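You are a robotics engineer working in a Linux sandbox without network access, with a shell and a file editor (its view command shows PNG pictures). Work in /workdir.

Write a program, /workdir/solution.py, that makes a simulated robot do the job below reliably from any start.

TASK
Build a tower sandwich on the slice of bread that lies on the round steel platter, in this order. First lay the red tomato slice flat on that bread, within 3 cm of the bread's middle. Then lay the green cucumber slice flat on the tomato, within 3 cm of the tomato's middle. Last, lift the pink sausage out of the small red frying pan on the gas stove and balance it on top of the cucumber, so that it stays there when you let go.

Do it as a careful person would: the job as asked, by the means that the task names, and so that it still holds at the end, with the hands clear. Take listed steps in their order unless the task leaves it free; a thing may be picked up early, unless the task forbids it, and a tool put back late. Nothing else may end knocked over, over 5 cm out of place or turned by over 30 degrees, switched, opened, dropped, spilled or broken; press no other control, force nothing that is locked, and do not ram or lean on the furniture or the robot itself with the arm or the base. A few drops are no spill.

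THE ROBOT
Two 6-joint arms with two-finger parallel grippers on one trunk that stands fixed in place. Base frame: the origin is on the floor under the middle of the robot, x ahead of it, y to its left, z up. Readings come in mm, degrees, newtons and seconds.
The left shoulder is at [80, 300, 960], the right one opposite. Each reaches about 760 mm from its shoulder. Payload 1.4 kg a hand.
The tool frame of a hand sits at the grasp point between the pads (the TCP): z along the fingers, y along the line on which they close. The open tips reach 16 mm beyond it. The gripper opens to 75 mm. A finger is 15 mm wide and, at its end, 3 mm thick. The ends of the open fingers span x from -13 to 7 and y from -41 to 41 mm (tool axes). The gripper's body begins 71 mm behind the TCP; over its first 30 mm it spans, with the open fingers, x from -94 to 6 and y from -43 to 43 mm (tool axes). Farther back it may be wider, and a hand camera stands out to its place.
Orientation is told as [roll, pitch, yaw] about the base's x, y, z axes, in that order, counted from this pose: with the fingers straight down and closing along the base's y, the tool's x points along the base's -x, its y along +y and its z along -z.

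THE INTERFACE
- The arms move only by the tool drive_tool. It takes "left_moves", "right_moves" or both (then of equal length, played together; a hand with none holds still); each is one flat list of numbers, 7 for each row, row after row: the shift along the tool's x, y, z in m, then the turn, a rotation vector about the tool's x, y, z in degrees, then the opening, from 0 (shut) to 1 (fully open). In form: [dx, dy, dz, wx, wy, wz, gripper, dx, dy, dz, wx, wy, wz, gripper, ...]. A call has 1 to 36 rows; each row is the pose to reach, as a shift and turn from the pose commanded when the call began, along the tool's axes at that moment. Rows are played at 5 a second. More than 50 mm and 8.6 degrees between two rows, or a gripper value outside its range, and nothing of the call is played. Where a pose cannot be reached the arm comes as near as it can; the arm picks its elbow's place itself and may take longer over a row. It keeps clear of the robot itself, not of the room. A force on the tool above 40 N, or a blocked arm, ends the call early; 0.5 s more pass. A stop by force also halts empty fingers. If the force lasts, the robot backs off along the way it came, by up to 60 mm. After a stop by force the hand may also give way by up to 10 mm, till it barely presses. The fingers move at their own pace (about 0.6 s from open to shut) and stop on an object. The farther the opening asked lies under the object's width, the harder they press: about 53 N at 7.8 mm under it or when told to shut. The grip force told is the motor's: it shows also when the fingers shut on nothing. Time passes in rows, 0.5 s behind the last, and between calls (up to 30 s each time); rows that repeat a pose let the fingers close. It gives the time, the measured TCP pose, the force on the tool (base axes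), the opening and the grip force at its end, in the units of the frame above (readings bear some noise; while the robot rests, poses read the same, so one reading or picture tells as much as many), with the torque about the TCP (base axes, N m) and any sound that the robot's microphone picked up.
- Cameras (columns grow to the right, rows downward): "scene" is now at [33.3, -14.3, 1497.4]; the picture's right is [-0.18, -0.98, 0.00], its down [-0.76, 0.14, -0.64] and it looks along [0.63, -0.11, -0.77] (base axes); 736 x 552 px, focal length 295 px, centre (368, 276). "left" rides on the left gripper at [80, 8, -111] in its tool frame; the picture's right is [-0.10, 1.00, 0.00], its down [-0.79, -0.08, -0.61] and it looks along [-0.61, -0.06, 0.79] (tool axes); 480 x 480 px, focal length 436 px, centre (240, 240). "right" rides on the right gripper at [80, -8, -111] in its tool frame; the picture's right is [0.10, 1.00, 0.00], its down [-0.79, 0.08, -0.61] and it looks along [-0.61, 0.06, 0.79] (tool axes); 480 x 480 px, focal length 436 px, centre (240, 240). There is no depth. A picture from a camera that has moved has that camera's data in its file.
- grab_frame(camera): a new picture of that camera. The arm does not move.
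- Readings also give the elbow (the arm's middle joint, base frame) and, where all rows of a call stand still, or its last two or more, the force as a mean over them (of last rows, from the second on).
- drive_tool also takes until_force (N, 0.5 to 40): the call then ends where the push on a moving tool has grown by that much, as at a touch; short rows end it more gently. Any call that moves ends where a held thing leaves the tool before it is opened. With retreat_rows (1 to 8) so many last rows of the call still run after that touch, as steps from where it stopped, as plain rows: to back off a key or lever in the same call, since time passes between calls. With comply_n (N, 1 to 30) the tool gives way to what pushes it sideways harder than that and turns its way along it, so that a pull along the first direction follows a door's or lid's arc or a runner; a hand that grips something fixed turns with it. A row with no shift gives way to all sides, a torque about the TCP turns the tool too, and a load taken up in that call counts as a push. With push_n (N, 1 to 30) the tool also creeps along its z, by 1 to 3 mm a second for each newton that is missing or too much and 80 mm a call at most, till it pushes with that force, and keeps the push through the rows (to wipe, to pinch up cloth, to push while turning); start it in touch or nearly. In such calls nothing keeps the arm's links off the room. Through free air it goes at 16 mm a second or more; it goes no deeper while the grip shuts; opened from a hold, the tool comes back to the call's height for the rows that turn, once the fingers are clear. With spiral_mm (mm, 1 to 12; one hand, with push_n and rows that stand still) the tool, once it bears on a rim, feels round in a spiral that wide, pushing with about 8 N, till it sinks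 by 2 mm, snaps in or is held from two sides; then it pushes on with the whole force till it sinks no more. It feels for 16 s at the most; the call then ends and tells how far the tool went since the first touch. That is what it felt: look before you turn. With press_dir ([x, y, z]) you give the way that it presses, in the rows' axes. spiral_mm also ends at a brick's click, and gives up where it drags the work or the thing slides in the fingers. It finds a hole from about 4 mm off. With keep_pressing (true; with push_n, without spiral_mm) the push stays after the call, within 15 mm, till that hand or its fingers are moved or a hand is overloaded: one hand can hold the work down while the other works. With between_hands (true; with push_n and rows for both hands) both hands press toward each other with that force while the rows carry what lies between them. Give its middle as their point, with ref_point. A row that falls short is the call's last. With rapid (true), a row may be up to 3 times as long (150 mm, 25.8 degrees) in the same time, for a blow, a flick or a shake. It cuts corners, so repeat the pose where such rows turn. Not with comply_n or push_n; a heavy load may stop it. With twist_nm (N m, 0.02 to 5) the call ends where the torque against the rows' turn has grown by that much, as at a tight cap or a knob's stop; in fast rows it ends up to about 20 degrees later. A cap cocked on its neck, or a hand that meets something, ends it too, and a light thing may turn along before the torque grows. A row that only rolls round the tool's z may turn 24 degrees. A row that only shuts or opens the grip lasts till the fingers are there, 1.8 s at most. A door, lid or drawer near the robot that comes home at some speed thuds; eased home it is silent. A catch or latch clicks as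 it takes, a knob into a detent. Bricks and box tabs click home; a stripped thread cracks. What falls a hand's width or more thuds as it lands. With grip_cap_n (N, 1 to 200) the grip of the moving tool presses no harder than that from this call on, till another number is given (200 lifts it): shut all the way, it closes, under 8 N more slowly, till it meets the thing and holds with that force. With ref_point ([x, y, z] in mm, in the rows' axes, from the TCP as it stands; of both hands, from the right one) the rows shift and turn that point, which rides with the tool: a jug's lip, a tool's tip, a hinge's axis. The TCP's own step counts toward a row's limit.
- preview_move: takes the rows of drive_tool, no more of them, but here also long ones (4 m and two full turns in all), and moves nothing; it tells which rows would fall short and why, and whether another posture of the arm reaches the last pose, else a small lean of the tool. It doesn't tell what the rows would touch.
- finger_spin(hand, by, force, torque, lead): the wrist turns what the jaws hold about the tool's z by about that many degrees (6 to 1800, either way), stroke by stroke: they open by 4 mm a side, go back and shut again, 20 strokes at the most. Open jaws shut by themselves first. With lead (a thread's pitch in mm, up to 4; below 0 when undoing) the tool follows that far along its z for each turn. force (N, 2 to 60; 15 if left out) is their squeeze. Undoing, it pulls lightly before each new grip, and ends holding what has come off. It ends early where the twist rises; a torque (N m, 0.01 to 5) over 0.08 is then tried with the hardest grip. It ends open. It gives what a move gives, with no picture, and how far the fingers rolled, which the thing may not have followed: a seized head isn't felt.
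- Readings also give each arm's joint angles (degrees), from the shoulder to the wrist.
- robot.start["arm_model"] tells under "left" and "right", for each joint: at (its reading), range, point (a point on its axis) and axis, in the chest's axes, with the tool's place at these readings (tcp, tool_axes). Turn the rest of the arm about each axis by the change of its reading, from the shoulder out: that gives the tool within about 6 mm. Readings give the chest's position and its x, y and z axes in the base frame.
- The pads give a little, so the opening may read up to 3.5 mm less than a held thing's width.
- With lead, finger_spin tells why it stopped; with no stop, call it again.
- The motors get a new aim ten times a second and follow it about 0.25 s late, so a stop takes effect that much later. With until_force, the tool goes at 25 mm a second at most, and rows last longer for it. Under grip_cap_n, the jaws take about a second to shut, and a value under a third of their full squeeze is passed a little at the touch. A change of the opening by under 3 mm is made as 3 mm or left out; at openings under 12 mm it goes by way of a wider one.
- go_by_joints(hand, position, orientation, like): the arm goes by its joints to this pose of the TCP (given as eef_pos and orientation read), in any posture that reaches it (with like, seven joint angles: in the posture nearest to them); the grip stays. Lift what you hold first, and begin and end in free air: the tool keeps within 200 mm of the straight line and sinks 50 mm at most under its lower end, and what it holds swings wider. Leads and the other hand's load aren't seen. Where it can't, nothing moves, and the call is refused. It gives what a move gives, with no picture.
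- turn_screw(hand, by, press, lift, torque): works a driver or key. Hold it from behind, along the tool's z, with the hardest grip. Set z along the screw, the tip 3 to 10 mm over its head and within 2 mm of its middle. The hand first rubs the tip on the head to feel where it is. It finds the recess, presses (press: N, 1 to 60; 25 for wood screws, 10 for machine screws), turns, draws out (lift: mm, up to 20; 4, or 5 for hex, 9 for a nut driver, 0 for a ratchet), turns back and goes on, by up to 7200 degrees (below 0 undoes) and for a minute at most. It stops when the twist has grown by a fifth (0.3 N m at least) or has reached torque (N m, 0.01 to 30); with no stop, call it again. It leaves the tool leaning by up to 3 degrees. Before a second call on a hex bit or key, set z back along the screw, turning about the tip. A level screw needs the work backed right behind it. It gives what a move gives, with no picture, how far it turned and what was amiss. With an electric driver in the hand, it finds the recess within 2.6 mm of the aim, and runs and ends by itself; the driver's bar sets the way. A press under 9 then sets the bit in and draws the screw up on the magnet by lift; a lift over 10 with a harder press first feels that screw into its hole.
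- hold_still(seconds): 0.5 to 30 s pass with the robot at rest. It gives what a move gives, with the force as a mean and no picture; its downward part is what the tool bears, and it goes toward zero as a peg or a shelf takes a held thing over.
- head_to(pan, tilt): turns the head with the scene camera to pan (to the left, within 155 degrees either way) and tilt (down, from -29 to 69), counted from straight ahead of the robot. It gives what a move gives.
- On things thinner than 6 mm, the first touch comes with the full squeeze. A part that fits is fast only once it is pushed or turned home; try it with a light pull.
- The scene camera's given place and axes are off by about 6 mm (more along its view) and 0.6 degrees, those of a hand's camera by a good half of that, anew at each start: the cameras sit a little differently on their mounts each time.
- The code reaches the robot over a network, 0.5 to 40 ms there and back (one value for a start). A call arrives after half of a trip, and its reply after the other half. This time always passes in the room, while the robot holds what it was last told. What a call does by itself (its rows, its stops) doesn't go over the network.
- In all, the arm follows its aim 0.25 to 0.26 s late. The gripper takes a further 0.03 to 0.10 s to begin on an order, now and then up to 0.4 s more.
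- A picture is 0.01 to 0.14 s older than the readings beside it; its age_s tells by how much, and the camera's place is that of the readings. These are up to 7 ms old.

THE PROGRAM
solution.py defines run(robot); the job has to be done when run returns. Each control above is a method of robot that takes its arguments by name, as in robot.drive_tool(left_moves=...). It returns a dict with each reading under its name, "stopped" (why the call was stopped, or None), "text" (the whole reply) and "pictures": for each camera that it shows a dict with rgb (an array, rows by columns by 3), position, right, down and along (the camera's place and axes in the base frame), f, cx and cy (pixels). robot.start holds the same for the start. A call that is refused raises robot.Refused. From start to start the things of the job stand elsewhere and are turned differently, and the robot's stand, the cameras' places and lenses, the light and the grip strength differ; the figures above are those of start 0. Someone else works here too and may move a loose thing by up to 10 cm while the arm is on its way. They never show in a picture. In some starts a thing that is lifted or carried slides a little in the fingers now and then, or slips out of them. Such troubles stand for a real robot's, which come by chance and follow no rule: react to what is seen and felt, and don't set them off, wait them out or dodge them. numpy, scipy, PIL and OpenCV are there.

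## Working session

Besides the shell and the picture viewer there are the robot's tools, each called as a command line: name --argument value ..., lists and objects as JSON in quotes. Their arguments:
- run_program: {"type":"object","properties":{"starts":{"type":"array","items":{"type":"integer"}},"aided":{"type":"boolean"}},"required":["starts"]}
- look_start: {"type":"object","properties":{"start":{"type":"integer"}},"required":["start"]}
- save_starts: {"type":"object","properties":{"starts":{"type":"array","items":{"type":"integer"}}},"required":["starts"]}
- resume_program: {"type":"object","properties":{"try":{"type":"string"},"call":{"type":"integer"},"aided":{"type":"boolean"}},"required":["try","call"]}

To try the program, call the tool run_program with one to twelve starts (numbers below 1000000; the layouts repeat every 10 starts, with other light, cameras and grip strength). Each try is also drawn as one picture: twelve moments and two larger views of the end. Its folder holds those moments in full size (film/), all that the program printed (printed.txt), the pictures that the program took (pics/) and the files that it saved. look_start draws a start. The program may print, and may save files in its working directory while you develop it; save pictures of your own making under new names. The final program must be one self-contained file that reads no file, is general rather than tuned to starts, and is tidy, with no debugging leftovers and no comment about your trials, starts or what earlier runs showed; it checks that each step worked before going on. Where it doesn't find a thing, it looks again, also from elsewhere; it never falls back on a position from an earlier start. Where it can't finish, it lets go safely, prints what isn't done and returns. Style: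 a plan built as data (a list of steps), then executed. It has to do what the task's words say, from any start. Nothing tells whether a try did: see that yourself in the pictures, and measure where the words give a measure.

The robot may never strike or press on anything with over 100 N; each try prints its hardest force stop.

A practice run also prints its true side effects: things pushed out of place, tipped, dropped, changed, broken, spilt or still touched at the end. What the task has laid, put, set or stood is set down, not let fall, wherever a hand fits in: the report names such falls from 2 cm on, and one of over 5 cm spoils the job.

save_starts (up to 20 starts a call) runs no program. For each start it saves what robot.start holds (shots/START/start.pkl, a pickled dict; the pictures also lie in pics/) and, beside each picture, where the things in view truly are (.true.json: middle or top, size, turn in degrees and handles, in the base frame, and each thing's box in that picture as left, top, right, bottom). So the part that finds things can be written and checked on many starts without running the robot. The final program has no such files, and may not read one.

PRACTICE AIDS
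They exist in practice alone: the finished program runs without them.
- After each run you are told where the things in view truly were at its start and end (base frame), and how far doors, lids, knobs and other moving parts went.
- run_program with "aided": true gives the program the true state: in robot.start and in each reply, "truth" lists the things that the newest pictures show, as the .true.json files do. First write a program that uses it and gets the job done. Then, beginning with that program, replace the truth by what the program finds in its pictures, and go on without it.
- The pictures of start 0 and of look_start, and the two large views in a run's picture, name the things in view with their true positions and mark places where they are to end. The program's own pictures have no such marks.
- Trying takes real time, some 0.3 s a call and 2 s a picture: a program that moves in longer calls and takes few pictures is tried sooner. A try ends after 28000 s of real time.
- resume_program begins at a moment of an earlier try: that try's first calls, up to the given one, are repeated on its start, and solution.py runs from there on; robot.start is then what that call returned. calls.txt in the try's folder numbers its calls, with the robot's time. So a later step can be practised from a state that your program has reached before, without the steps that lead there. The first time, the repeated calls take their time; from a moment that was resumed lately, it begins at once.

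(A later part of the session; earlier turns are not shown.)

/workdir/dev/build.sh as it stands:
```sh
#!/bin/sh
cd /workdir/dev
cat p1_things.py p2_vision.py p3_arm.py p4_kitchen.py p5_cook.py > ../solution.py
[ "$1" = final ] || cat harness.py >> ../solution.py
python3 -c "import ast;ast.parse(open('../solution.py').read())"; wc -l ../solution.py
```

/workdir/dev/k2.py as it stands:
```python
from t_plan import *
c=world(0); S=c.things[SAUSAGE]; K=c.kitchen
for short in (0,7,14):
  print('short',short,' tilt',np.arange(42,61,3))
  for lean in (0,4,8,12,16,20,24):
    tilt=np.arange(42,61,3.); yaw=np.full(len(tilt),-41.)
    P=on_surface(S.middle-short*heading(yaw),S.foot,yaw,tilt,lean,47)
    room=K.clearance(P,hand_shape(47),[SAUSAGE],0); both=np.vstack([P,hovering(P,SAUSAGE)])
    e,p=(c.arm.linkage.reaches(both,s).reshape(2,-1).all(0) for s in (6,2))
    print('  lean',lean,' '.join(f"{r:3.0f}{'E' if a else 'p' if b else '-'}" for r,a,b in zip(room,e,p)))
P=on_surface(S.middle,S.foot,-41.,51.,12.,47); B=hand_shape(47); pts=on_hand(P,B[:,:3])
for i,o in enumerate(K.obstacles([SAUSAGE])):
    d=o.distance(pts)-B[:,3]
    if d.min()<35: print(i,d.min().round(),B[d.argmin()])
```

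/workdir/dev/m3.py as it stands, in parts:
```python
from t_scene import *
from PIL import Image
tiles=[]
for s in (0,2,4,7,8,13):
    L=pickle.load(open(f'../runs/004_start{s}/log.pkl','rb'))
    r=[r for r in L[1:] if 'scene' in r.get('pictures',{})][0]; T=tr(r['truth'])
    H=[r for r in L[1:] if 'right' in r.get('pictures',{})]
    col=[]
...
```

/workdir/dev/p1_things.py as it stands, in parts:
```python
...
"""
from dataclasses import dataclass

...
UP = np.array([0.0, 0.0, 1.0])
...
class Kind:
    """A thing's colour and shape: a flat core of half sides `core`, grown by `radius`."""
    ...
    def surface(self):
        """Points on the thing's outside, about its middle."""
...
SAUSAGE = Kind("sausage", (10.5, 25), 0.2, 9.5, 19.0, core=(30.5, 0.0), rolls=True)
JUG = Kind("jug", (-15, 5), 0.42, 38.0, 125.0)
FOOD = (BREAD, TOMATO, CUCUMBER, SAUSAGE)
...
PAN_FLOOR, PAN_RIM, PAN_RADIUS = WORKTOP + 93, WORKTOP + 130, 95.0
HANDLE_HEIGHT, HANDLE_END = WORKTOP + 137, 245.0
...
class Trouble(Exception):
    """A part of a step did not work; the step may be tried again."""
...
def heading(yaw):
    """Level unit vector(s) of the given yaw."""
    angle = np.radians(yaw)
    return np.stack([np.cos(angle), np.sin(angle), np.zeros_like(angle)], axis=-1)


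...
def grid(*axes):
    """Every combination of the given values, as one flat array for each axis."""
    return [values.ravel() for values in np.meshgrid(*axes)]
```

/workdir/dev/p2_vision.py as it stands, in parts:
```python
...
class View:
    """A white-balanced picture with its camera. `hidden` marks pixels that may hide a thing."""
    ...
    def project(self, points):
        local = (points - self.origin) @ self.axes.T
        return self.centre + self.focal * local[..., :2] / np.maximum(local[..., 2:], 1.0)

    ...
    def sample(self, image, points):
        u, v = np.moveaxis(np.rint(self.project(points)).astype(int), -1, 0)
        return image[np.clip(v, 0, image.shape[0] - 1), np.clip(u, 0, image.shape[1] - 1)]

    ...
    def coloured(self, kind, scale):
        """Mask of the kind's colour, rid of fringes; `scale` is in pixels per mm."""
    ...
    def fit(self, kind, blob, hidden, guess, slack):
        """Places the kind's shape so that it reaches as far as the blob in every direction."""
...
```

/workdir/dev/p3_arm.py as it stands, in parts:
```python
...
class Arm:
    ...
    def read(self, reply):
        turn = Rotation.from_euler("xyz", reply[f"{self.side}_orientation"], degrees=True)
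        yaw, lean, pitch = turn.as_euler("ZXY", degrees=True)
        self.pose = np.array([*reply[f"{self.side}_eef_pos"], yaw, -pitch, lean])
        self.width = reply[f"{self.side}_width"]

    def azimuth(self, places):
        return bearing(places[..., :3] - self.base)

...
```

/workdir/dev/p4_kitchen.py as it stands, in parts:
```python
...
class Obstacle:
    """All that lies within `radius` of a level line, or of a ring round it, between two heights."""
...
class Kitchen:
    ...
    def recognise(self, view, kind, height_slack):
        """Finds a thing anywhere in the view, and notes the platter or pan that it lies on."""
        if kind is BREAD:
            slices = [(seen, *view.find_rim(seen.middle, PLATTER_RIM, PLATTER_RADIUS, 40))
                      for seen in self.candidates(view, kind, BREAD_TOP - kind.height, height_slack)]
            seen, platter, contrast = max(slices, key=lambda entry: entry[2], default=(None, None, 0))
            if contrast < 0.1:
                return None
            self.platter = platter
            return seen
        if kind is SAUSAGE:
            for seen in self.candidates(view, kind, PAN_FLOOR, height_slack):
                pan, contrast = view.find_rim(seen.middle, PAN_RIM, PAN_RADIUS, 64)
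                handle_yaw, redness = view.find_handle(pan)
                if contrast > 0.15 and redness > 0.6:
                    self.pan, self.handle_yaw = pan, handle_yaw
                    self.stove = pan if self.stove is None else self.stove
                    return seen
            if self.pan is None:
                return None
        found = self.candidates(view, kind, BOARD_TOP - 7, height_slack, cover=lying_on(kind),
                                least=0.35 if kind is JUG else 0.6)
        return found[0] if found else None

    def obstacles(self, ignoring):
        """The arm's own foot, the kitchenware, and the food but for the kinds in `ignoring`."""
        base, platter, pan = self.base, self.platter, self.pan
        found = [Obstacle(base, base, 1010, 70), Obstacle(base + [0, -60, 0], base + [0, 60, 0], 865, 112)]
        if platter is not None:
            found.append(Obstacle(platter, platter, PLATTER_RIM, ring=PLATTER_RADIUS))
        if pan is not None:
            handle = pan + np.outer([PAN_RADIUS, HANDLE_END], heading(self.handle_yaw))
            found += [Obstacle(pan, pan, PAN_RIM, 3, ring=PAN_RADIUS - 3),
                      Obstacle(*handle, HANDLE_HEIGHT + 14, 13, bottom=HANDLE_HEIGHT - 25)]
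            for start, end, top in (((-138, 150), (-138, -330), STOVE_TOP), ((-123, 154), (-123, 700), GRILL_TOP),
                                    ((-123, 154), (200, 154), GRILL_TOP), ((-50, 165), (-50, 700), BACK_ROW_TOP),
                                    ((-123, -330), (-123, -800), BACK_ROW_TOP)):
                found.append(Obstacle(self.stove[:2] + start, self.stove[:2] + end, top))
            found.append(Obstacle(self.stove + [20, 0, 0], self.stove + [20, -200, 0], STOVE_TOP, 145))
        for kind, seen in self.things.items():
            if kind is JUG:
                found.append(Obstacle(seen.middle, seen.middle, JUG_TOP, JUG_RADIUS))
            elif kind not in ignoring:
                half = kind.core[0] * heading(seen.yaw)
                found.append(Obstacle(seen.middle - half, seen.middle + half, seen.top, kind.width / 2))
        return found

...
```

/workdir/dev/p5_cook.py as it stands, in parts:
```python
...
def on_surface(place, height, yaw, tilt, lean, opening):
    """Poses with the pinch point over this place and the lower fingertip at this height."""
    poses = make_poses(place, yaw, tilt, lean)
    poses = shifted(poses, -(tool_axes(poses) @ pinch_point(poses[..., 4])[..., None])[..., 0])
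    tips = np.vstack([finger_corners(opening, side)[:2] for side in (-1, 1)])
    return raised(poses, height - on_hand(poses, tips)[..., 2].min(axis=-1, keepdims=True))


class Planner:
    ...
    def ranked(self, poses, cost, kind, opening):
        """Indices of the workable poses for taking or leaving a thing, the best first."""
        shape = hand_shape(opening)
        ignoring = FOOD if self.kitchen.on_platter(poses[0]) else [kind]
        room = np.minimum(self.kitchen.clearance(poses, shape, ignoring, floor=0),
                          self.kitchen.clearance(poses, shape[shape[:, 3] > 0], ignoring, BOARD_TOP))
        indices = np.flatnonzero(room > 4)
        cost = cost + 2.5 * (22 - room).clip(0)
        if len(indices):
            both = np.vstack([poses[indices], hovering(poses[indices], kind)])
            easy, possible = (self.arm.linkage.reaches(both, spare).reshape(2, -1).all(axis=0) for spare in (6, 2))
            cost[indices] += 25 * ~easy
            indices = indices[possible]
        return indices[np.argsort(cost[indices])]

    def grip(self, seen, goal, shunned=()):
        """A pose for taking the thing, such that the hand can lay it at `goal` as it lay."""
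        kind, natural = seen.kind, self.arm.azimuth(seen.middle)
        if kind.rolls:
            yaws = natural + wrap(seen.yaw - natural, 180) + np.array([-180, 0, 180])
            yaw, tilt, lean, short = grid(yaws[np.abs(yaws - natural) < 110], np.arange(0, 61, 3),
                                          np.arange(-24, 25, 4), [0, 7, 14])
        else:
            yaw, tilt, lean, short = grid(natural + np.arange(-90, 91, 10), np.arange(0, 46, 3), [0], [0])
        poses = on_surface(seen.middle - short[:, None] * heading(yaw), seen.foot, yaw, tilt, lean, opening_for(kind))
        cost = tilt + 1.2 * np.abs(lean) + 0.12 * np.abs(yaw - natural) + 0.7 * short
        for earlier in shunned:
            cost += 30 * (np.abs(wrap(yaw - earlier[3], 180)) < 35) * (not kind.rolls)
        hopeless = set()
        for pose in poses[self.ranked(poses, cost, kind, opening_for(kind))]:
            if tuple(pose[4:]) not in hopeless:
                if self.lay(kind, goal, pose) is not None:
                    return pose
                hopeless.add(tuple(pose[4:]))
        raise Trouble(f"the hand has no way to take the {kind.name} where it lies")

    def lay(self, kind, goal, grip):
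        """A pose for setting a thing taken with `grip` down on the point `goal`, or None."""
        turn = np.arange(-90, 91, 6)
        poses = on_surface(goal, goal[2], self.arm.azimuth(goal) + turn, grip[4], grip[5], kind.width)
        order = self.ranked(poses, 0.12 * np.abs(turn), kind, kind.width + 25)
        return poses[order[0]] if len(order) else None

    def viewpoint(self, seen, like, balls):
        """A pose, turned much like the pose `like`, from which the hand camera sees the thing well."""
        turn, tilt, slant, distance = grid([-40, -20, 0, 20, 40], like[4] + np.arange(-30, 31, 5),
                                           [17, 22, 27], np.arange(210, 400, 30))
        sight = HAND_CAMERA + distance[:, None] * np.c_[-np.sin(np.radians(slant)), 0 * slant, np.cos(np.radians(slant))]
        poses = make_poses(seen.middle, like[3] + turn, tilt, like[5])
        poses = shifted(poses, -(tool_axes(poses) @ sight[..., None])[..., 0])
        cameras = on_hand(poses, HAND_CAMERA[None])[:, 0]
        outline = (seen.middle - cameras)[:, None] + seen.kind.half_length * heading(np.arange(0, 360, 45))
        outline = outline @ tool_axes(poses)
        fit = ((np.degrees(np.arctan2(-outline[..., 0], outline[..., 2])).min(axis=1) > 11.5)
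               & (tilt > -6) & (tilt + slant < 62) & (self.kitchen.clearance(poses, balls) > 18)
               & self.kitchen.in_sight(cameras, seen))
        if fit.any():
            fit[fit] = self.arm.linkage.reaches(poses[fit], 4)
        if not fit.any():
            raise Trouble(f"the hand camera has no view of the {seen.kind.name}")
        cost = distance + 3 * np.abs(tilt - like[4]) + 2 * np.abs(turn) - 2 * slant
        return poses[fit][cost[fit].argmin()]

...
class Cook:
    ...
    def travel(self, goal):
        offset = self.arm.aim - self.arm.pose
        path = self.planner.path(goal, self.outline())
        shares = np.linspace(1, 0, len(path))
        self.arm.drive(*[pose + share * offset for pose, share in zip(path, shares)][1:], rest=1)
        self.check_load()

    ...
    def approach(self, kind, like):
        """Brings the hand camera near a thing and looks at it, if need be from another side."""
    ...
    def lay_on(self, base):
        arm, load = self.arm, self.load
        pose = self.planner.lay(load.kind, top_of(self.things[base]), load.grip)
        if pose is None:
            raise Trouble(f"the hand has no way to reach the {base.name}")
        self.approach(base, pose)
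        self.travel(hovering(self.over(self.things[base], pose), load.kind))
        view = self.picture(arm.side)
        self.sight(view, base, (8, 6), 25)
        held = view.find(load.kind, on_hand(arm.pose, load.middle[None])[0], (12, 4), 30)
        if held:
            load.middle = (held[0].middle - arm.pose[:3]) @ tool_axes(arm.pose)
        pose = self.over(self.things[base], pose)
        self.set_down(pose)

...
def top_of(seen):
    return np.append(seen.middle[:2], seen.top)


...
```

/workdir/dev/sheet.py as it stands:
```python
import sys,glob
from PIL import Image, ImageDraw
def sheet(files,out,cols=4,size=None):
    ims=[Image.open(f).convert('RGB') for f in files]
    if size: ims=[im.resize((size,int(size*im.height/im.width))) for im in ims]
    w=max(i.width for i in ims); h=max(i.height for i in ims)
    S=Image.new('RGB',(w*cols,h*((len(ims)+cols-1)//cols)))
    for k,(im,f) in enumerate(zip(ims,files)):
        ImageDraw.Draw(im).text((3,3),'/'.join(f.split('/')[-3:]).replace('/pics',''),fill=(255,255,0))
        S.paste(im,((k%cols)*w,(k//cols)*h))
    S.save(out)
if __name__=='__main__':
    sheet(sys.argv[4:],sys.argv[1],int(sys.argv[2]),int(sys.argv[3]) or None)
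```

```bash
cd /workdir; grep -v "^  #" runs/006_start2/debug.txt; python3 dev/sheet.py view/a.png 3 0 $(ls runs/006_start2/pics/*.png | tail -3)
```

```text
#4 pic scene
recognise bread [362.5  -8.3 829.3] y-0 m1.00 err[-5.5 18.7  5.3]
recognise tomato slice [ 354.4 -470.   811.3] y18 m1.00 err[-8.6 18.   7.3]
recognise cucumber slice [ 317.8 -206.2  810.1] y-16 m1.00 err[-2.2 13.8 -6.9]
recognise sausage [ 636.8 -332.2  902.2] y141 m1.00 err[-1.2 15.8 -0.8]
recognise jug None
PATH 36 zmax 1022.0
#6 pic right
PATH 7 zmax 962.0
#8 pic right
PATH 27 zmax 1020.0
```

View /workdir/view/a.png

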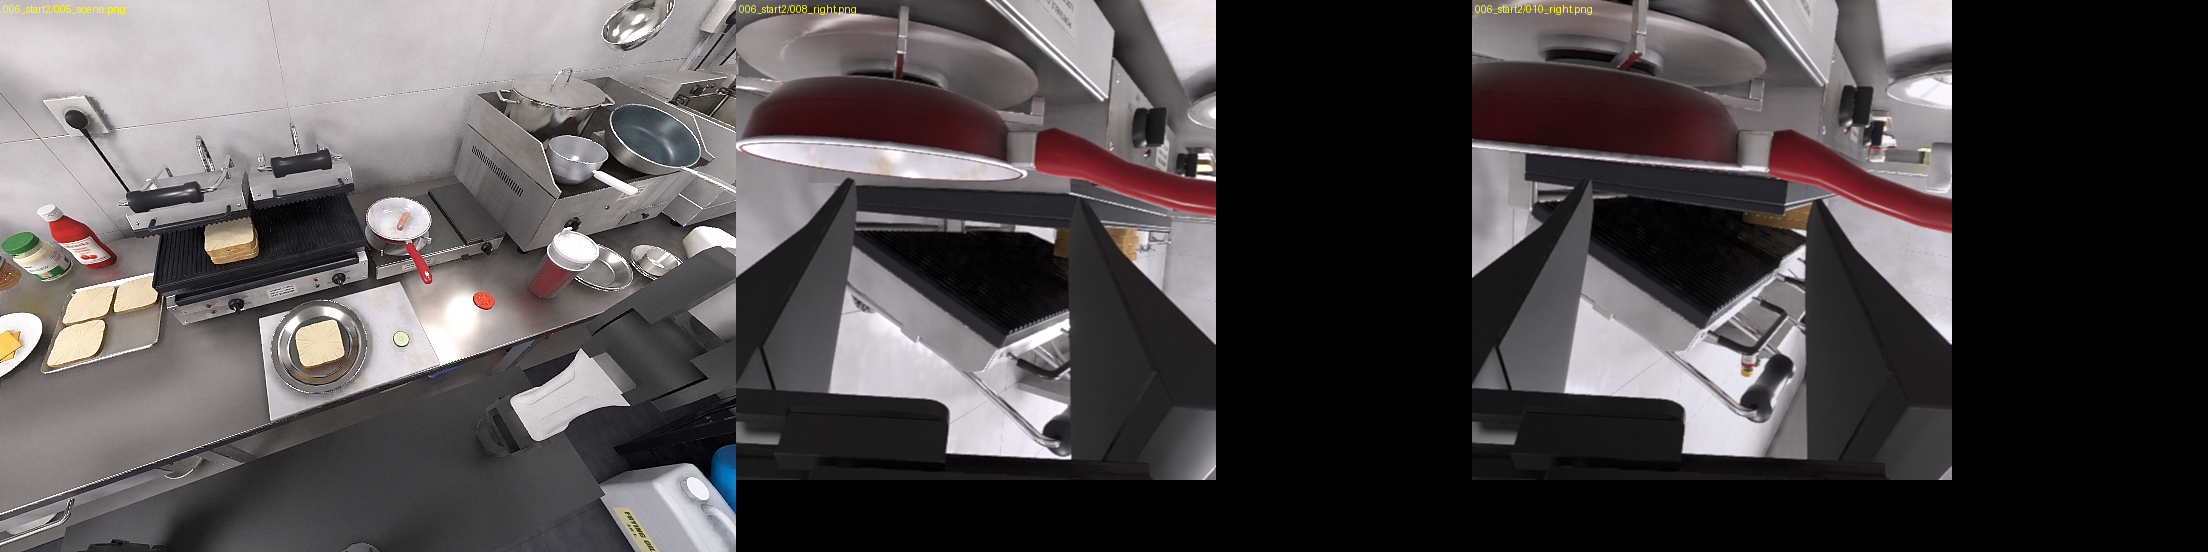

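```bash
cd /workdir/dev; cat > m5.py <<'E'
from t_scene import *
L=pickle.load(open('../runs/006_start2/log.pkl','rb'))
for r in L[1:]:
    if 'right' in r.get('pictures',{}):
        v=View(r['pictures']['right']); C=np.array([634,-329,0.]); red=((v.hue>-20)&(v.hue<8)&(v.saturation>.45))
        o=[]
        for d in range(60,220,12):
            z=np.arange(890,980,1.); m=v.sample(red,C+d*heading(174.)+z[:,None]*UP); o.append(f'{d}:{z[m].min():.0f}-{z[m].max():.0f}' if m.any() else f'{d}:')
        print(*o)
    if 'scene' in r.get('pictures',{}):
        v=View(r['pictures']['scene']); m=v.coloured(JUG,.33); n,l,st,_=cv2.connectedComponentsWithStats(m); J=np.array([352,-680,860.]); u=np.rint(v.project(J)).astype(int); k=l[u[1],u[0]]; print(st[k])
        for R_,H in ((38,125),(38,150),(34,125),(42,125),(42,150)):
            Kd=Kind('j',(0,0),0,R_,H); print(R_,H,v.fit(Kd,l==k,v.hidden,np.array([440,-300,805+H/2]),(np.inf,3)).__dict__|{'kind':0})
E
python3 m5.py
```

```text
[535 265  28  28 389]Traceback (most recent call last):
  File "/workdir/dev/m5.py", line 13, in <module>
    Kd=Kind('j',(0,0),0,R_,H); print(R_,H,v.fit(Kd,l==k,v.hidden,np.array([440,-300,805+H/2]),(np.inf,3)).__dict__|{'kind':0})
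                                          ^^^^^^^^^^^^^^^^^^^^^^^^^^^^^^^^^^^^^^^^^^^^^^^^^^^^^^^^^^^^^^^^^^^^^^^^
AttributeError: 'NoneType' object has no attribute '__dict__'. Did you mean: '__dir__'?
```

```bash
cd /workdir/dev; python3 - <<'E'
s=open('m5.py').read()
a=s.index("        for R_,H in")
s=s[:a]+'''        from PIL import Image
        im=cv2.resize(r['pictures']['scene']['rgb'][u[1]-50:u[1]+40,u[0]-45:u[0]+45],None,fx=6,fy=6,interpolation=cv2.INTER_NEAREST)
        mm=cv2.resize(m[u[1]-50:u[1]+40,u[0]-45:u[0]+45],None,fx=6,fy=6,interpolation=cv2.INTER_NEAREST); im[cv2.morphologyEx(mm,cv2.MORPH_GRADIENT,np.ones((2,2)))>0]=[0,255,0]
        for q in v.project(J+[-7,20,2]+JUG.surface()): cv2.circle(im,(int((q[0]-u[0]+45.5)*6),int((q[1]-u[1]+50.5)*6)),1,(0,0,255),-1)
        Image.fromarray(im).save('../view/a.png'); print([a[u[1]-6:u[1]+7:3,u[0]].round(2).tolist() for a in (v.hue,v.saturation,v.value)])
'''
open('m5.py','w').write(s)
E
python3 m5.py
```

```text
[535 265  28  28 389]
[[-1.340000033378601, -0.5799999833106995, -1.2100000381469727, -0.5699999928474426, 0.25999999046325684], [0.4000000059604645, 0.5099999904632568, 0.5299999713897705, 0.5299999713897705, 0.5099999904632568], [0.4099999964237213, 0.4399999976158142, 0.4300000071525574, 0.4300000071525574, 0.4300000071525574]]
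60:892-915 72:899-917 84: 96: 108:905-927 120:905-929 132:909-930 144:915-933 156:922-937 168:926-940 180:929-944 192:931-945 204:931-946 216:931-945
60:894-922 72:903-922 84:954-956 96: 108:920-920 120:905-929 132:910-930 144:915-933 156:922-937 168:926-941 180:929-943 192:932-946 204:933-946 216:931-945
```

View /workdir/view/a.png

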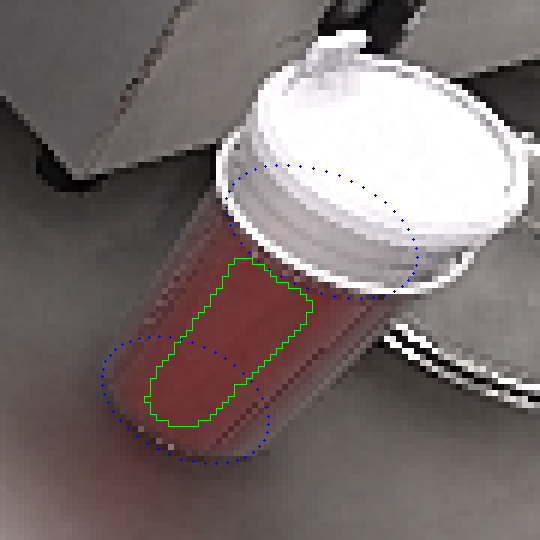

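```bash
cd /workdir/dev; python3 - <<'E'
s=open('p1_things.py').read()
s=s.replace('JUG = Kind("jug", (-15, 5), 0.42, 38.0, 125.0)','JUG = Kind("jug", (-15, 4), 0.25, 32.0, 85.0)')
open('p1_things.py','w').write(s)
s=open('p4_kitchen.py').read()
a=s.index('            handle = pan + np.outer'); b=s.index('            for start, end, top in')
s=s[:a]+'''            found.append(Obstacle(pan, pan, PAN_RIM, 3, ring=PAN_RADIUS - 3))
            for start, rise in ((PAN_RADIUS + 10, 4), (PAN_RADIUS + 55, 13), (PAN_RADIUS + 80, 21)):
                ends = pan + np.outer([start, HANDLE_END], heading(self.handle_yaw))
                found.append(Obstacle(*ends, PAN_RIM + rise, 12, bottom=PAN_RIM - 20))
'''+s[b:]
s=s.replace('least=0.35 if kind is JUG','least=0.3 if kind is JUG')
open('p4_kitchen.py','w').write(s)
s=open('p5_cook.py').read()
s=s.replace("cost = cost + 2.5 * (22 - room).clip(0)","cost = cost + 2 * (18 - room).clip(0)")
s=s.replace('''        self.approach(base, pose)
        self.travel(''','''        self.approach(base, pose)
        pose = self.planner.lay(load.kind, top_of(self.things[base]), load.grip, leeway=6)
        self.travel(''')
s=s.replace('''        pose = self.planner.lay(load.kind, top_of(self.things[base]), load.grip)
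        if pose is None:
            raise Trouble(f"the hand has no way to reach the {base.name}")
        self.approach(base, pose)
        pose = self.planner.lay(load.kind, top_of(self.things[base]), load.grip, leeway=6)
''','''        self.approach(base, self.planner.lay(load.kind, top_of(self.things[base]), load.grip, leeway=6))
        pose = self.planner.lay(load.kind, top_of(self.things[base]), load.grip, leeway=6)
''')
s=s.replace('''            if tuple(pose[4:]) not in hopeless:
                if self.lay(kind, goal, pose) is not None:
                    return pose
                hopeless.add(tuple(pose[4:]))
''','''            if tuple(pose[4:]) not in hopeless:
                with suppress(Trouble):
                    self.lay(kind, goal + 25 * heading(self.arm.azimuth(goal)), pose)
                    return pose
                hopeless.add(tuple(pose[4:]))
''')
a=s.index('    def lay(self'); b=s.index('    def viewpoint')
s=s[:a]+'''    def lay(self, kind, goal, grip, leeway=0):
        """A pose for setting a thing down on `goal`, tilted at most `leeway` more than its `grip`."""
        turn, extra = grid(np.arange(-72, 73, 6), np.arange(0, leeway + 1, 3))
        poses = on_surface(goal, goal[2], self.arm.azimuth(goal) + turn, grip[4] + extra, grip[5], kind.width)
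        order = self.ranked(poses, 0.12 * np.abs(turn) + 10 * extra, kind, kind.width + 25)
        if not len(order):
            raise Trouble(f"the hand has no way to lay the {kind.name} down")
        return poses[order[0]]

'''+s[b:]
open('p5_cook.py','w').write(s)
s=open('p1_things.py').read()
s=s.replace('from dataclasses import','from contextlib import suppress\nfrom dataclasses import')
open('p1_things.py','w').write(s)
E
python3 k2.py | head -8; python3 t_plan.py | cut -c1-200 | grep -v cuc; python3 t_scene.py | tail -6;  ./build.sh
```

```text
short 0  tilt [42 45 48 51 54 57 60]
  lean 0  19-  20-  22-  22-  19-  13-   6-
  lean 4  20-  20-  22-  19-  17-  14-   7p
  lean 8  21-  21-  19-  16-  14-  11p   8E
  lean 12  20-  17-  15-  13-  11p   8E   5E
  lean 16  16-  14-  12-  10p   8E   5E   2E
  lean 20  12-  10-   8p   7E   4E   2E  -0E
  lean 24   8-   6p   5E   3E   2E  -0E  -2E
layout 0
tom grip [ 409. -438.  817.  -22.   12.    0.] view [-24.  18.  58.   0.   0.] 1020 875 lay 34.0 view [-29. -10.  53.   0.   0.] 926 900 insp 10.0 906 1.5s
sau grip [ 729. -342.  911.  -41.   60.    8.] view [-106.   27.  122.   20.  -20.] 1033 1033 lay 34.0 view [-26. -19.  63.   0. -20.] 975 922 insp 10.0 926 2.3s
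layout 1
tom grip [ 452. -550.  817.  -93.   18.    0.] view [10. 36. 54.  0.  0.] 1020 872 lay 34.0 view [-34. -13.  49.   0.   0.] 1000 897 insp 10.0 906 1.8s
sau grip [ 729. -342.  911.  -41.   60.    8.] view [-106.   27.  122.   20.  -20.] 1033 1033 lay 34.0 view [-26. -19.  63.   0. -20.] 975 922 insp 10.0 926 2.3s
layout 2
tom grip [ 363. -488.  816.  -32.    0.    0.] view [-9. 15. 64.  0.  0.] 1020 880 lay 42.0 view [-17.  -4.  59.   0.   0.] 997 905 insp 5.0 908 1.8s
sau grip [ 634. -346.  912.  -41.   36.    4.] view [-30.  31.  60.   0.   0.] 1020 972 lay 42.0 view [-36. -26.  48.   0.   0.] 977 910 insp 5.0 928 2.7s
layout 4
tom grip [ 489. -455.  817.  -20.   21.    0.] view [-34.  21.  52.   0.   0.] 1020 870 lay 38.0 view [-36. -18.  47.   0.   0.] 912 895 insp 15.0 904 2.0s
sau grip [ 728. -292.  913.  -41.   60.   12.] view [-108.   19.  119.   20.  -20.] 1034 1032 lay 38.0 view [-22. -25.  62.   0. -20.] 976 922 insp 15.0 923 2.6s
layout 7
tom grip [ 471. -439.  817.    1.   18.    0.] view [-36.   7.  54.   0.   0.] 1020 872 lay 42.0 view [-32. -18.  49.   0.   0.] 1000 897 insp 5.0 908 2.0s
sau grip [ 681. -292.  909.  -41.   54.    0.] view [-60.  28.  87.  20. -10.] 1020 995 lay 42.0 view [-35. -21.  59.   0. -10.] 975 919 insp 10.0 926 2.7s
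layout 8
tom grip [ 224. -364.  816.    9.    0.    0.] view [ 0.  8. 72.  0.  0.] 1020 888 lay 51.0 view [-16.  -7.  59.   0.   0.] 972 905 insp 5.0 908 1.5s
sau grip [ 585. -296.  911.  -41.   30.    0.] view [-31.  37.  50.   0.   0.] 1020 961 lay 51.0 view [-36. -32.  38.   0.   0.] 975 910 insp 5.0 928 2.5s
start0 tom- cuc- sau[29. -1.]1.0 bre- jug[5. 9.]0.6 1.0s
start13 tom[2. 9.]0.9 cuc[8. 3.]1.0 sau[5. 4.]1.0 bre[5. 4.]1.0 jug[-2. 12.]0.5 0.4s
start2 tom[-8. 18.]1.0 cuc[-3. 14.]1.0 sau[-1. 15.]1.0 bre[-6. 19.]1.0 jug[-8. 24.]0.9 0.6s
start4 tom[-1.  6.]1.0 cuc[6. 1.]1.0 sau[4. 1.]1.0 bre[2. 3.]1.0 jug[-1.  8.]0.6 0.5s
start7 tom[-9.  1.]1.0 cuc[ 2. -3.]1.0 sau[-2. -5.]0.9 bre[ 1. -2.]1.0 jug[-10.   6.]0.7 0.6s
start8 tom[ 5. -9.]0.9 cuc[ 11. -11.]1.0 sau[ 15. -14.]1.0 bre[ 8. -6.]1.0 jug[ 4. -8.]0.6 0.5s
963 ../solution.py
```

run_program --starts '[2,0]' --aided true

```text
start 2: the program ran to its end; ended at 555 s after 422 calls; force stops 0; side effects: none; picture: runs/007_start2/film.png
truly, at the start (base frame, mm): slice of tomato middle [363.0, -488.0, 804.0], turned 42.0 degrees; slice of bread middle [368.0, -27.0, 824.0]; slice of cucumber middle [320.0, -220.0, 817.0], turned 180.0 degrees; sausage middle [638.0, -348.0, 903.0]; chopping board middle [363.0, -88.0, 807.0], turned 180.0 degrees; right press dial middle [511.0, -115.0, 864.0], turned to 0.0 degrees (shut 0.0, open 240.0); left press dial middle [511.0, 150.0, 864.0], turned to 0.0 degrees (shut 0.0, open 240.0); steel platter middle [368.0, -25.0, 825.0], turned 180.0 degrees; red frying pan middle [551.0, -320.0, 920.0], turned 174.0 degrees; drip tray middle [529.0, 46.0, 915.0], turned 180.0 degrees; slice of bread middle [618.0, 113.0, 1004.0]; slice of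 bread middle [619.0, 114.0, 991.0]; slice of bread middle [619.0, 113.0, 979.0]; slice of bread middle [619.0, 113.0, 966.0]; cartridge lever middle [505.0, -507.0, 828.0], slid to 30.0 (shut 0.0, open 30.0); slice of bread middle [562.0, 537.0, 810.0]
truly, at the end (base frame, mm): slice of tomato middle [380.0, -85.0, 822.0], turned 66.0 degrees; slice of bread middle [336.0, -8.0, 827.0]; slice of cucumber middle [381.0, -96.0, 829.0], turned -92.0 degrees; sausage middle [329.0, -92.0, 829.0]; jug lid middle [352.0, -680.0, 980.0], turned 180.0 degrees; drink jug middle [352.0, -680.0, 883.0], turned 180.0 degrees; right counter drawer middle [404.0, 647.0, 676.0], slid to 0.0 (shut 0.0, open 380.0)
truly, parts that move: right press dial turns from 0 (shut) to 240 (open) degrees: 0 at the start, 0 to 0 on the way, 0 at the end; left press dial turns from 0 (shut) to 240 (open) degrees: 0 at the start, 0 to 0 on the way, 0 at the end; cartridge lever slides from 0 (shut) to 30 (open) mm: 30 at the start, 30 to 30 on the way, 30 at the end; stove knob turns from 0 (shut) to 150 (open) degrees: 0 at the start, 0 to 0 on the way, 0 at the end; right counter drawer slides from 0 (shut) to 380 (open) mm: 0 at the start, 0 to 0 on the way, 0 at the end; right press lid turns from 0 (shut) to 42 (open) degrees: 20.5 at the start, 20.5 to 20.5 on the way, 20.5 at the end; cartridge cover turns from 0 (shut) to 92 (open) degrees: -0 at the start, -0 to -0 on the way, -0 at the end; griddle dial turns from 0 (shut) to 240 (open) degrees: 0 at the start, 0 to 0 on the way, 0 at the end
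Trouble with the tomato slice: the right arm stopped short (stopped in row 26 (right hand): the held thing left the tool; the commanded pose is now the measured one).
Trouble with the tomato slice: the fingers did not close on the tomato slice.
The tomato slice lies on the bread.
Trouble with the cucumber slice: the cucumber slice is not seen in its place on the tomato slice.
Trouble with the cucumber slice: the cucumber slice is not seen in its place on the tomato slice.
Trouble with the cucumber slice: the fingers did not close on the cucumber slice.
Trouble with the cucumber slice: the fingers did not close on the cucumber slice.
The cucumber slice lies on the tomato slice.
Trouble with the sausage: the sausage is not seen in its place on the cucumber slice.
Trouble with the sausage: the fingers did not close on the sausage.
Trouble with the sausage: not found: sausage.
Trouble with the sausage: not found: sausage.
Not done: the sausage does not lie on the cucumber slice.

start 0: the program ran to its end; ended at 71 s after 59 calls; force stops 0; side effects: tomato doesn't lie flat; picture: runs/007_start0/film.png
truly, at the start (base frame, mm): slice of tomato middle [410.0, -439.0, 804.0], turned 165.0 degrees; slice of bread middle [468.0, -27.0, 824.0]; slice of cucumber middle [420.0, -220.0, 817.0], turned 180.0 degrees; chopping board middle [463.0, -88.0, 807.0], turned 180.0 degrees; steel platter middle [468.0, -25.0, 825.0], turned 180.0 degrees; right press dial middle [611.0, -115.0, 864.0], turned to 0.0 degrees (shut 0.0, open 240.0); left press dial middle [611.0, 150.0, 864.0], turned to 0.0 degrees (shut 0.0, open 240.0); drip tray middle [629.0, 46.0, 915.0], turned 180.0 degrees
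truly, at the end (base frame, mm): slice of tomato middle [461.0, -29.0, 831.0], turned -175.0 degrees; slice of bread middle [454.0, -80.0, 831.0]; sausage middle [738.0, -348.0, 903.0]; steel platter middle [468.0, -25.0, 825.0], turned 180.0 degrees; chopping board middle [463.0, -88.0, 807.0], turned 180.0 degrees; drip tray middle [629.0, 46.0, 915.0], turned 180.0 degrees; right press dial middle [611.0, -115.0, 864.0], turned to 0.0 degrees (shut 0.0, open 240.0); left press dial middle [611.0, 150.0, 864.0], turned to 0.0 degrees (shut 0.0, open 240.0); slice of bread middle [719.0, 113.0, 966.0]; slice of bread middle [719.0, 113.0, 979.0]; slice of bread middle [719.0, 114.0, 991.0]; slice of bread middle [718.0, 113.0, 1004.0]; red frying pan middle [651.0, -320.0, 920.0], turned 174.0 degrees; right press lid middle [820.0, -78.0, 1058.0], turned to 20.5 degrees (shut 0.0, open 42.0); left press lid middle [817.0, 166.0, 1051.0], turned to 17.5 degrees (shut 0.0, open 42.0)
truly, parts that move: right press dial turns from 0 (shut) to 240 (open) degrees: 0 at the start, 0 to 0 on the way, 0 at the end; left press dial turns from 0 (shut) to 240 (open) degrees: 0 at the start, 0 to 0 on the way, 0 at the end; cartridge lever slides from 0 (shut) to 30 (open) mm: 30 at the start, 30 to 30 on the way, 30 at the end; stove knob turns from 0 (shut) to 150 (open) degrees: 0 at the start, 0 to 0 on the way, 0 at the end; cartridge cover turns from 0 (shut) to 92 (open) degrees: -0 at the start, -0 to -0 on the way, -0 at the end; griddle dial turns from 0 (shut) to 240 (open) degrees: 0 at the start, 0 to 0 on the way, 0 at the end; right press lid turns from 0 (shut) to 42 (open) degrees: 20.5 at the start, 20.5 to 20.5 on the way, 20.5 at the end; left press lid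 turns from 0 (shut) to 42 (open) degrees: 17.5 at the start, 17.5 to 17.5 on the way, 17.5 at the end
Trouble with the tomato slice: the tomato slice is not seen in its place on the bread.
Traceback (most recent call last):
  File "solution.py", line 910, in run
    cook.carry_out(step)
    ~~~~~~~~~~~~~~^^^^^^
  File "solution.py", line 883, in carry_out
    raise Trouble(f"the {step.thing.name} is not seen in its place on the {step.base.name}")
<run_path>.Trouble: the tomato slice is not seen in its place on the bread

During handling of the above exception, another exception occurred:

Traceback (most recent call last):
  File "solution.py", line 961, in run
    try: _run(spy)
         ~~~~^^^^^
  File "solution.py", line 914, in run
    cook.let_go()
    ~~~~~~~~~~~^^
  File "solution.py", line 894, in let_go
    arm.drive(raised(arm.aim, 25, back=0.45), stride=10)
    ~~~~~~~~~^^^^^^^^^^^^^^^^^^^^^^^^^^^^^^^^^^^^^^^^^^^
  File "solution.py", line 946, in g
    try: out = f(self, *a, **k)
               ~^^^^^^^^^^^^^^^
  File "solution.py", line 416, in drive
    raise Trouble(f"the {self.side} arm stopped short ({reply['stopped'] or 'out of reach'})")
<run_path>.Trouble: the right arm stopped short (out of reach)
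```

```bash
cd /workdir; cut -c1-170 runs/007_start0/debug.txt | head -95
```

```text
  #2 t9 at [  69.  -533.4 1019.5  -88.    -0.1   -0.2] lag [ 1.1  1.5 -0.5] w 75.0 F [0.0, 3.1, -1.8] 0.1
#4 pic scene
recognise bread None
recognise tomato slice None
recognise cucumber slice None
recognise sausage [ 766.8 -350.   902.2] y139 m1.00 err[28.8 -2.  -0.8]
recognise jug [ 456.3 -671.1  849.7] y153 m0.61 err
#6 pic scene
recognise bread None
recognise tomato slice None
recognise cucumber slice None
#8 pic scene
recognise bread None
recognise tomato slice None
recognise cucumber slice None
  #9 t18 at [ 253.7 -435.9 1018.8  -34.9    7.9    0.1] lag [ 1.5 -1.1 -1.2] w 75.0 F [0.8, 0.7, -1.6] 0.1
#10 pic right
recognise bread None
recognise tomato slice [ 406.3 -431.3  803.7] y-1 m1.00 err[-3.7  7.7 -0.3]
recognise cucumber slice None
  #11 t20 at [ 296.9 -300.9 1019.2    0.1    8.     0.1] lag [ 2.2 -0.9 -0.8] w 75.0 F [1.4, -0.2, 0.1] 0.1
#12 pic right
recognise bread None
recognise cucumber slice [ 421.  -216.2  806.1] y-26 m1.00 err[  1.    3.8 -10.9]
  #13 t23 at [ 252.2 -165.6 1019.5   35.     8.     0.1] lag [ 0.  -0.4 -0.5] w 75.0 F [0.6, -1.5, -0.4] 0.2
#14 pic right
recognise bread [458.1 -37.8 823.2] y88 m1.00 err[ -9.9 -10.8  -0.8]
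  #15 t24 at [ 252.2 -165.6 1019.5   35.     8.     0.1] lag [ 0.  -0.4 -0.5] w 75.0 F [0.0, -1.4, -1.2] 0.1
GRIP [ 405.6 -431.   816.3  -20.7    6.     0. ]
VIEW [ 387.4 -415.6  877.7  -20.7    6.     0. ]
PATH 19 zmax 1020.0
  #16 t29 at [ 385.7 -413.9  880.3  -20.5    6.3   -0.2] lag [-1.7  1.7  2.6] w 75.0 F [-3.3, 2.0, 0.1] 0.2
#17 pic right
sight tomato slice [ 408.2 -434.4  799.7] y-1 m1.00 err[-1.8  4.6 -4.3]
GRIP [ 407.6 -434.1  812.3  -21.1    6.     0. ]
PATH 6 zmax 880.0
  #18 t31 at [ 403.1 -431.6  846.2  -21.3    5.6   -0.1] lag [-3.1  2.   1.9] w 75.0 F [-3.6, 2.3, -0.4] 0.0
#19 pic right
sight tomato slice [ 409.6 -434.7  800.2] y0 m1.00 err[-0.4  4.3 -3.8]
  #20 t31 at [ 411.8 -435.7  830.4  -20.7    6.4   -0.2] lag [-0.2  0.8  3.4] w 75.0 F [2.1, -0.2, 0.1] 0.1
  #21 t32 at [ 413.2 -436.2  828.1  -20.7    7.    -0.2] lag [ 2.9 -0.5  4.1] w 75.0 F [-0.5, 0.6, 1.0] 0.2
  #22 t33 at [ 408.4 -434.2  823.1  -20.7    6.5   -0.2] lag [0.6 0.5 2.1] w 75.0 F [2.1, 0.2, 0.0] 0.1
  #23 t34 at [ 410.2 -434.9  822.2  -20.7    6.9   -0.2] lag [ 2.1 -0.   4.2] w 75.0 F [1.1, 0.0, 0.9] 0.1
  #24 t34 at [ 409.2 -434.3  819.1  -20.7    7.    -0.2] lag [1.9 0.3 4.1] w 75.0 F [-4.1, 1.1, 1.4] 0.2
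  #25 t35 at [ 409.9 -435.1  817.6  -20.8    7.1   -0.2] lag [ 2.7 -0.4  5.6] w 75.0 F [-0.3, 0.5, 2.2] 0.1
  #26 t36 at [ 409.7 -434.4  815.9  -20.7    7.1   -0.2] lag [ 3.1 -0.1  6.9] w 75.0 F [-3.0, 0.8, 3.9] 0.1
  #27 t36 at [ 409.5 -434.9  815.8  -20.8    7.1   -0.1] lag [ 3.4 -0.5  9.8] w 74.9 F [1.0, -0.9, 5.4] 0.1
  #28 t37 at [ 409.6 -434.8  815.7  -20.8    7.1   -0.1] lag [ 3.8 -0.7 12.7] w 74.9 F [1.2, -1.5, 7.1] 0.2
  #29 t38 at [ 409.6 -434.8  816.1  -20.8    7.1   -0.1] lag [ 3.  -0.5  4.1] w 75.0 F [-0.4, 0.2, 1.8] 0.0
TOUCH [ 409.6 -434.8  816.1  -20.8    7.1   -0.1] off [ 0.7 -0.3  3.2  0.3  1.1 -0.1]
#30 pic right
  #31 t41 at [ 409.6 -434.4  815.9  -20.8    7.1    0.1] lag [ 3.  -0.1  3.9] w 49.0 F [0.6, 0.6, 1.8] 3.2
  #32 t43 at [ 402.3 -432.   842.9  -20.8    5.4    0.1] lag [-2.8  1.8 -7.1] w 49.0 F [0.4, 1.2, -2.7] 3.2
VIEW [433.2 -44.8 896.8  33.3   7.1   0.1]
PATH 23 zmax 897.0
  #33 t48 at [431.8 -45.7 899.5  33.6   7.5   0.1] lag [-1.4 -0.9  2.7] w 49.0 F [-5.5, -4.2, -1.3] 3.3
#34 pic right
sight bread [466.8 -28.9 822.7] y176 m0.81 err[-1.2 -1.9 -1.3]
OVER [465.9 -28.8 839.7  -8.3   7.1   0.1] load [ 0.6  0.  12. ]
PATH 11 zmax 900.0
  #35 t51 at [462.7 -25.9 875.5  -7.7   7.    0.4] lag [-1.4  2.7  3.8] w 49.0 F [-5.2, -2.9, -0.8] 3.3
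#36 pic right
sight bread None
OVER [468.1 -35.3 842.1  -8.3   7.1   0.1] load [ 4.   6.2 14.1]
  #37 t52 at [468.5 -34.4 856.9  -8.7   7.2   0.3] lag [-1.   3.6  2.6] w 49.0 F [4.2, 2.7, -0.2] 3.9
  #38 t53 at [467.4 -35.5 852.2  -8.8   7.    0. ] lag [-1.8  3.1  0.9] w 49.0 F [-2.3, -2.4, 0.5] 3.5
  #39 t54 at [468.7 -35.6 852.3  -8.8   7.2   0.2] lag [-0.9  2.9  4. ] w 49.0 F [0.8, 0.7, 1.1] 3.7
  #40 t54 at [468.6 -34.9 847.6  -8.8   7.2   0.2] lag [-0.6  3.4  2.3] w 49.0 F [5.1, 3.2, 1.7] 3.6
  #41 t55 at [471.9 -32.6 846.6  -8.8   7.8   1. ] lag [3.  6.  4.3] w 49.1 F [5.2, 4.2, 2.9] 4.7
  #42 t56 at [473.2 -30.7 846.   -8.8   8.6   2.2] lag [6.6 9.6 6.7] w 49.1 F [7.4, 5.7, 2.8] 4.8
  #43 t56 at [471.  -31.5 845.1  -8.8   8.9   2.6] lag [ 7.5 11.5  8.8] w 49.1 F [6.0, 4.9, 3.2] 5.2
  #44 t57 at [470.  -32.  843.6  -8.8   9.    2.8] lag [ 8.3 13.4 10.3] w 49.3 F [10.2, 8.1, 4.4] 5.7
  #45 t58 at [469.5 -32.3 842.   -8.8   9.3   3.2] lag [ 9.  15.1 11.7] w 49.1 F [6.3, 5.5, 4.2] 4.8
  #46 t59 at [468.1 -34.6 839.5  -8.9   9.2   3.2] lag [ 8.4 14.6 12.2] w 49.1 F [8.6, 6.9, 3.8] 3.8
  #47 t59 at [468.7 -34.6 838.4  -8.9   9.2   3.2] lag [ 9.1 15.  14.1] w 49.1 F [4.6, 4.2, 4.9] 4.5
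  #48 t60 at [468.5 -34.5 837.9  -8.9   9.3   3.3] lag [ 9.2 15.6 16.6] w 49.1 F [3.9, 4.4, 5.3] 5.1
  #49 t61 at [468.3 -34.6 837.9  -8.9   9.6   3.5] lag [ 9.3 16.  19.6] w 49.1 F [4.5, 4.7, 6.0] 4.9
  #50 t62 at [465.7 -38.1 839.1  -9.    8.9   2.7] lag [ 6.1 11.5 11.8] w 49.1 F [-6.1, -3.0, 2.0] 4.5
TOUCH [465.7 -38.1 839.1  -9.    8.9   2.7] off [-2.4 -2.8 -3.  -0.6  1.8  2.6]
  #51 t63 at [464.4 -39.5 838.8  -9.1   8.6   2.3] lag [ 4.8 10.1 11.5] w 63.0 F [-3.2, -0.2, 3.1] 0.0
#52 pic right
  #53 t64 at [454.3 -47.6 858.4  -9.1   6.1  -0.3] lag [-3.6  1.6 -6.9] w 63.1 F [-2.0, -1.7, -1.3] 0.0
  #54 t66 at [455.4 -47.  859.9  -9.1   6.3  -0.1] lag [-2.5  2.2 -5.4] w 75.0 F [-1.5, 0.9, -1.3] 0.1
VIEW [444.7 -19.7 899.3  -9.1   5.    0. ]
PATH 6 zmax 899.0
  #55 t68 at [446.5 -21.3 902.9  -9.    5.7   0.3] lag [ 1.8 -1.6  3.6] w 75.0 F [0.8, -0.2, 1.7] 0.0
#56 pic right
sight tomato slice [466.1 -31.3 822.4] y225 m0.61 err[ 5.1 -2.3 -8.6]
sight bread None
  #57 t69 at [446.5 -21.3 902.8  -8.9   5.7   0.3] lag [ 1.8 -1.6  3.5] w 75.0 F [-0.1, -0.7, 0.7] 0.1
  #58 t70 at [446.4 -21.2 902.8  -8.9   5.7   0.3] lag [ 1.7 -1.5  3.5] w 75.0 F [0.6, -0.2, 1.3] 0.1
#59 !! None ['right hand out of reach, approached as far as the arm can: row 3 (row 3: joint 4 at its end (1 is at the shoulder); short by 6.0 mm and 0.0 degrees)']
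drive TROUBLE the right arm stopped short (out of reach)
Traceback (most recent call last):
  File "solution.py", line 910, in run
```

```bash
cd /workdir; python3 dev/sheet.py view/a.png 6 300 $(ls runs/007_start0/pics/*right.png | tail -n +2)
```

```text
(no output)
```

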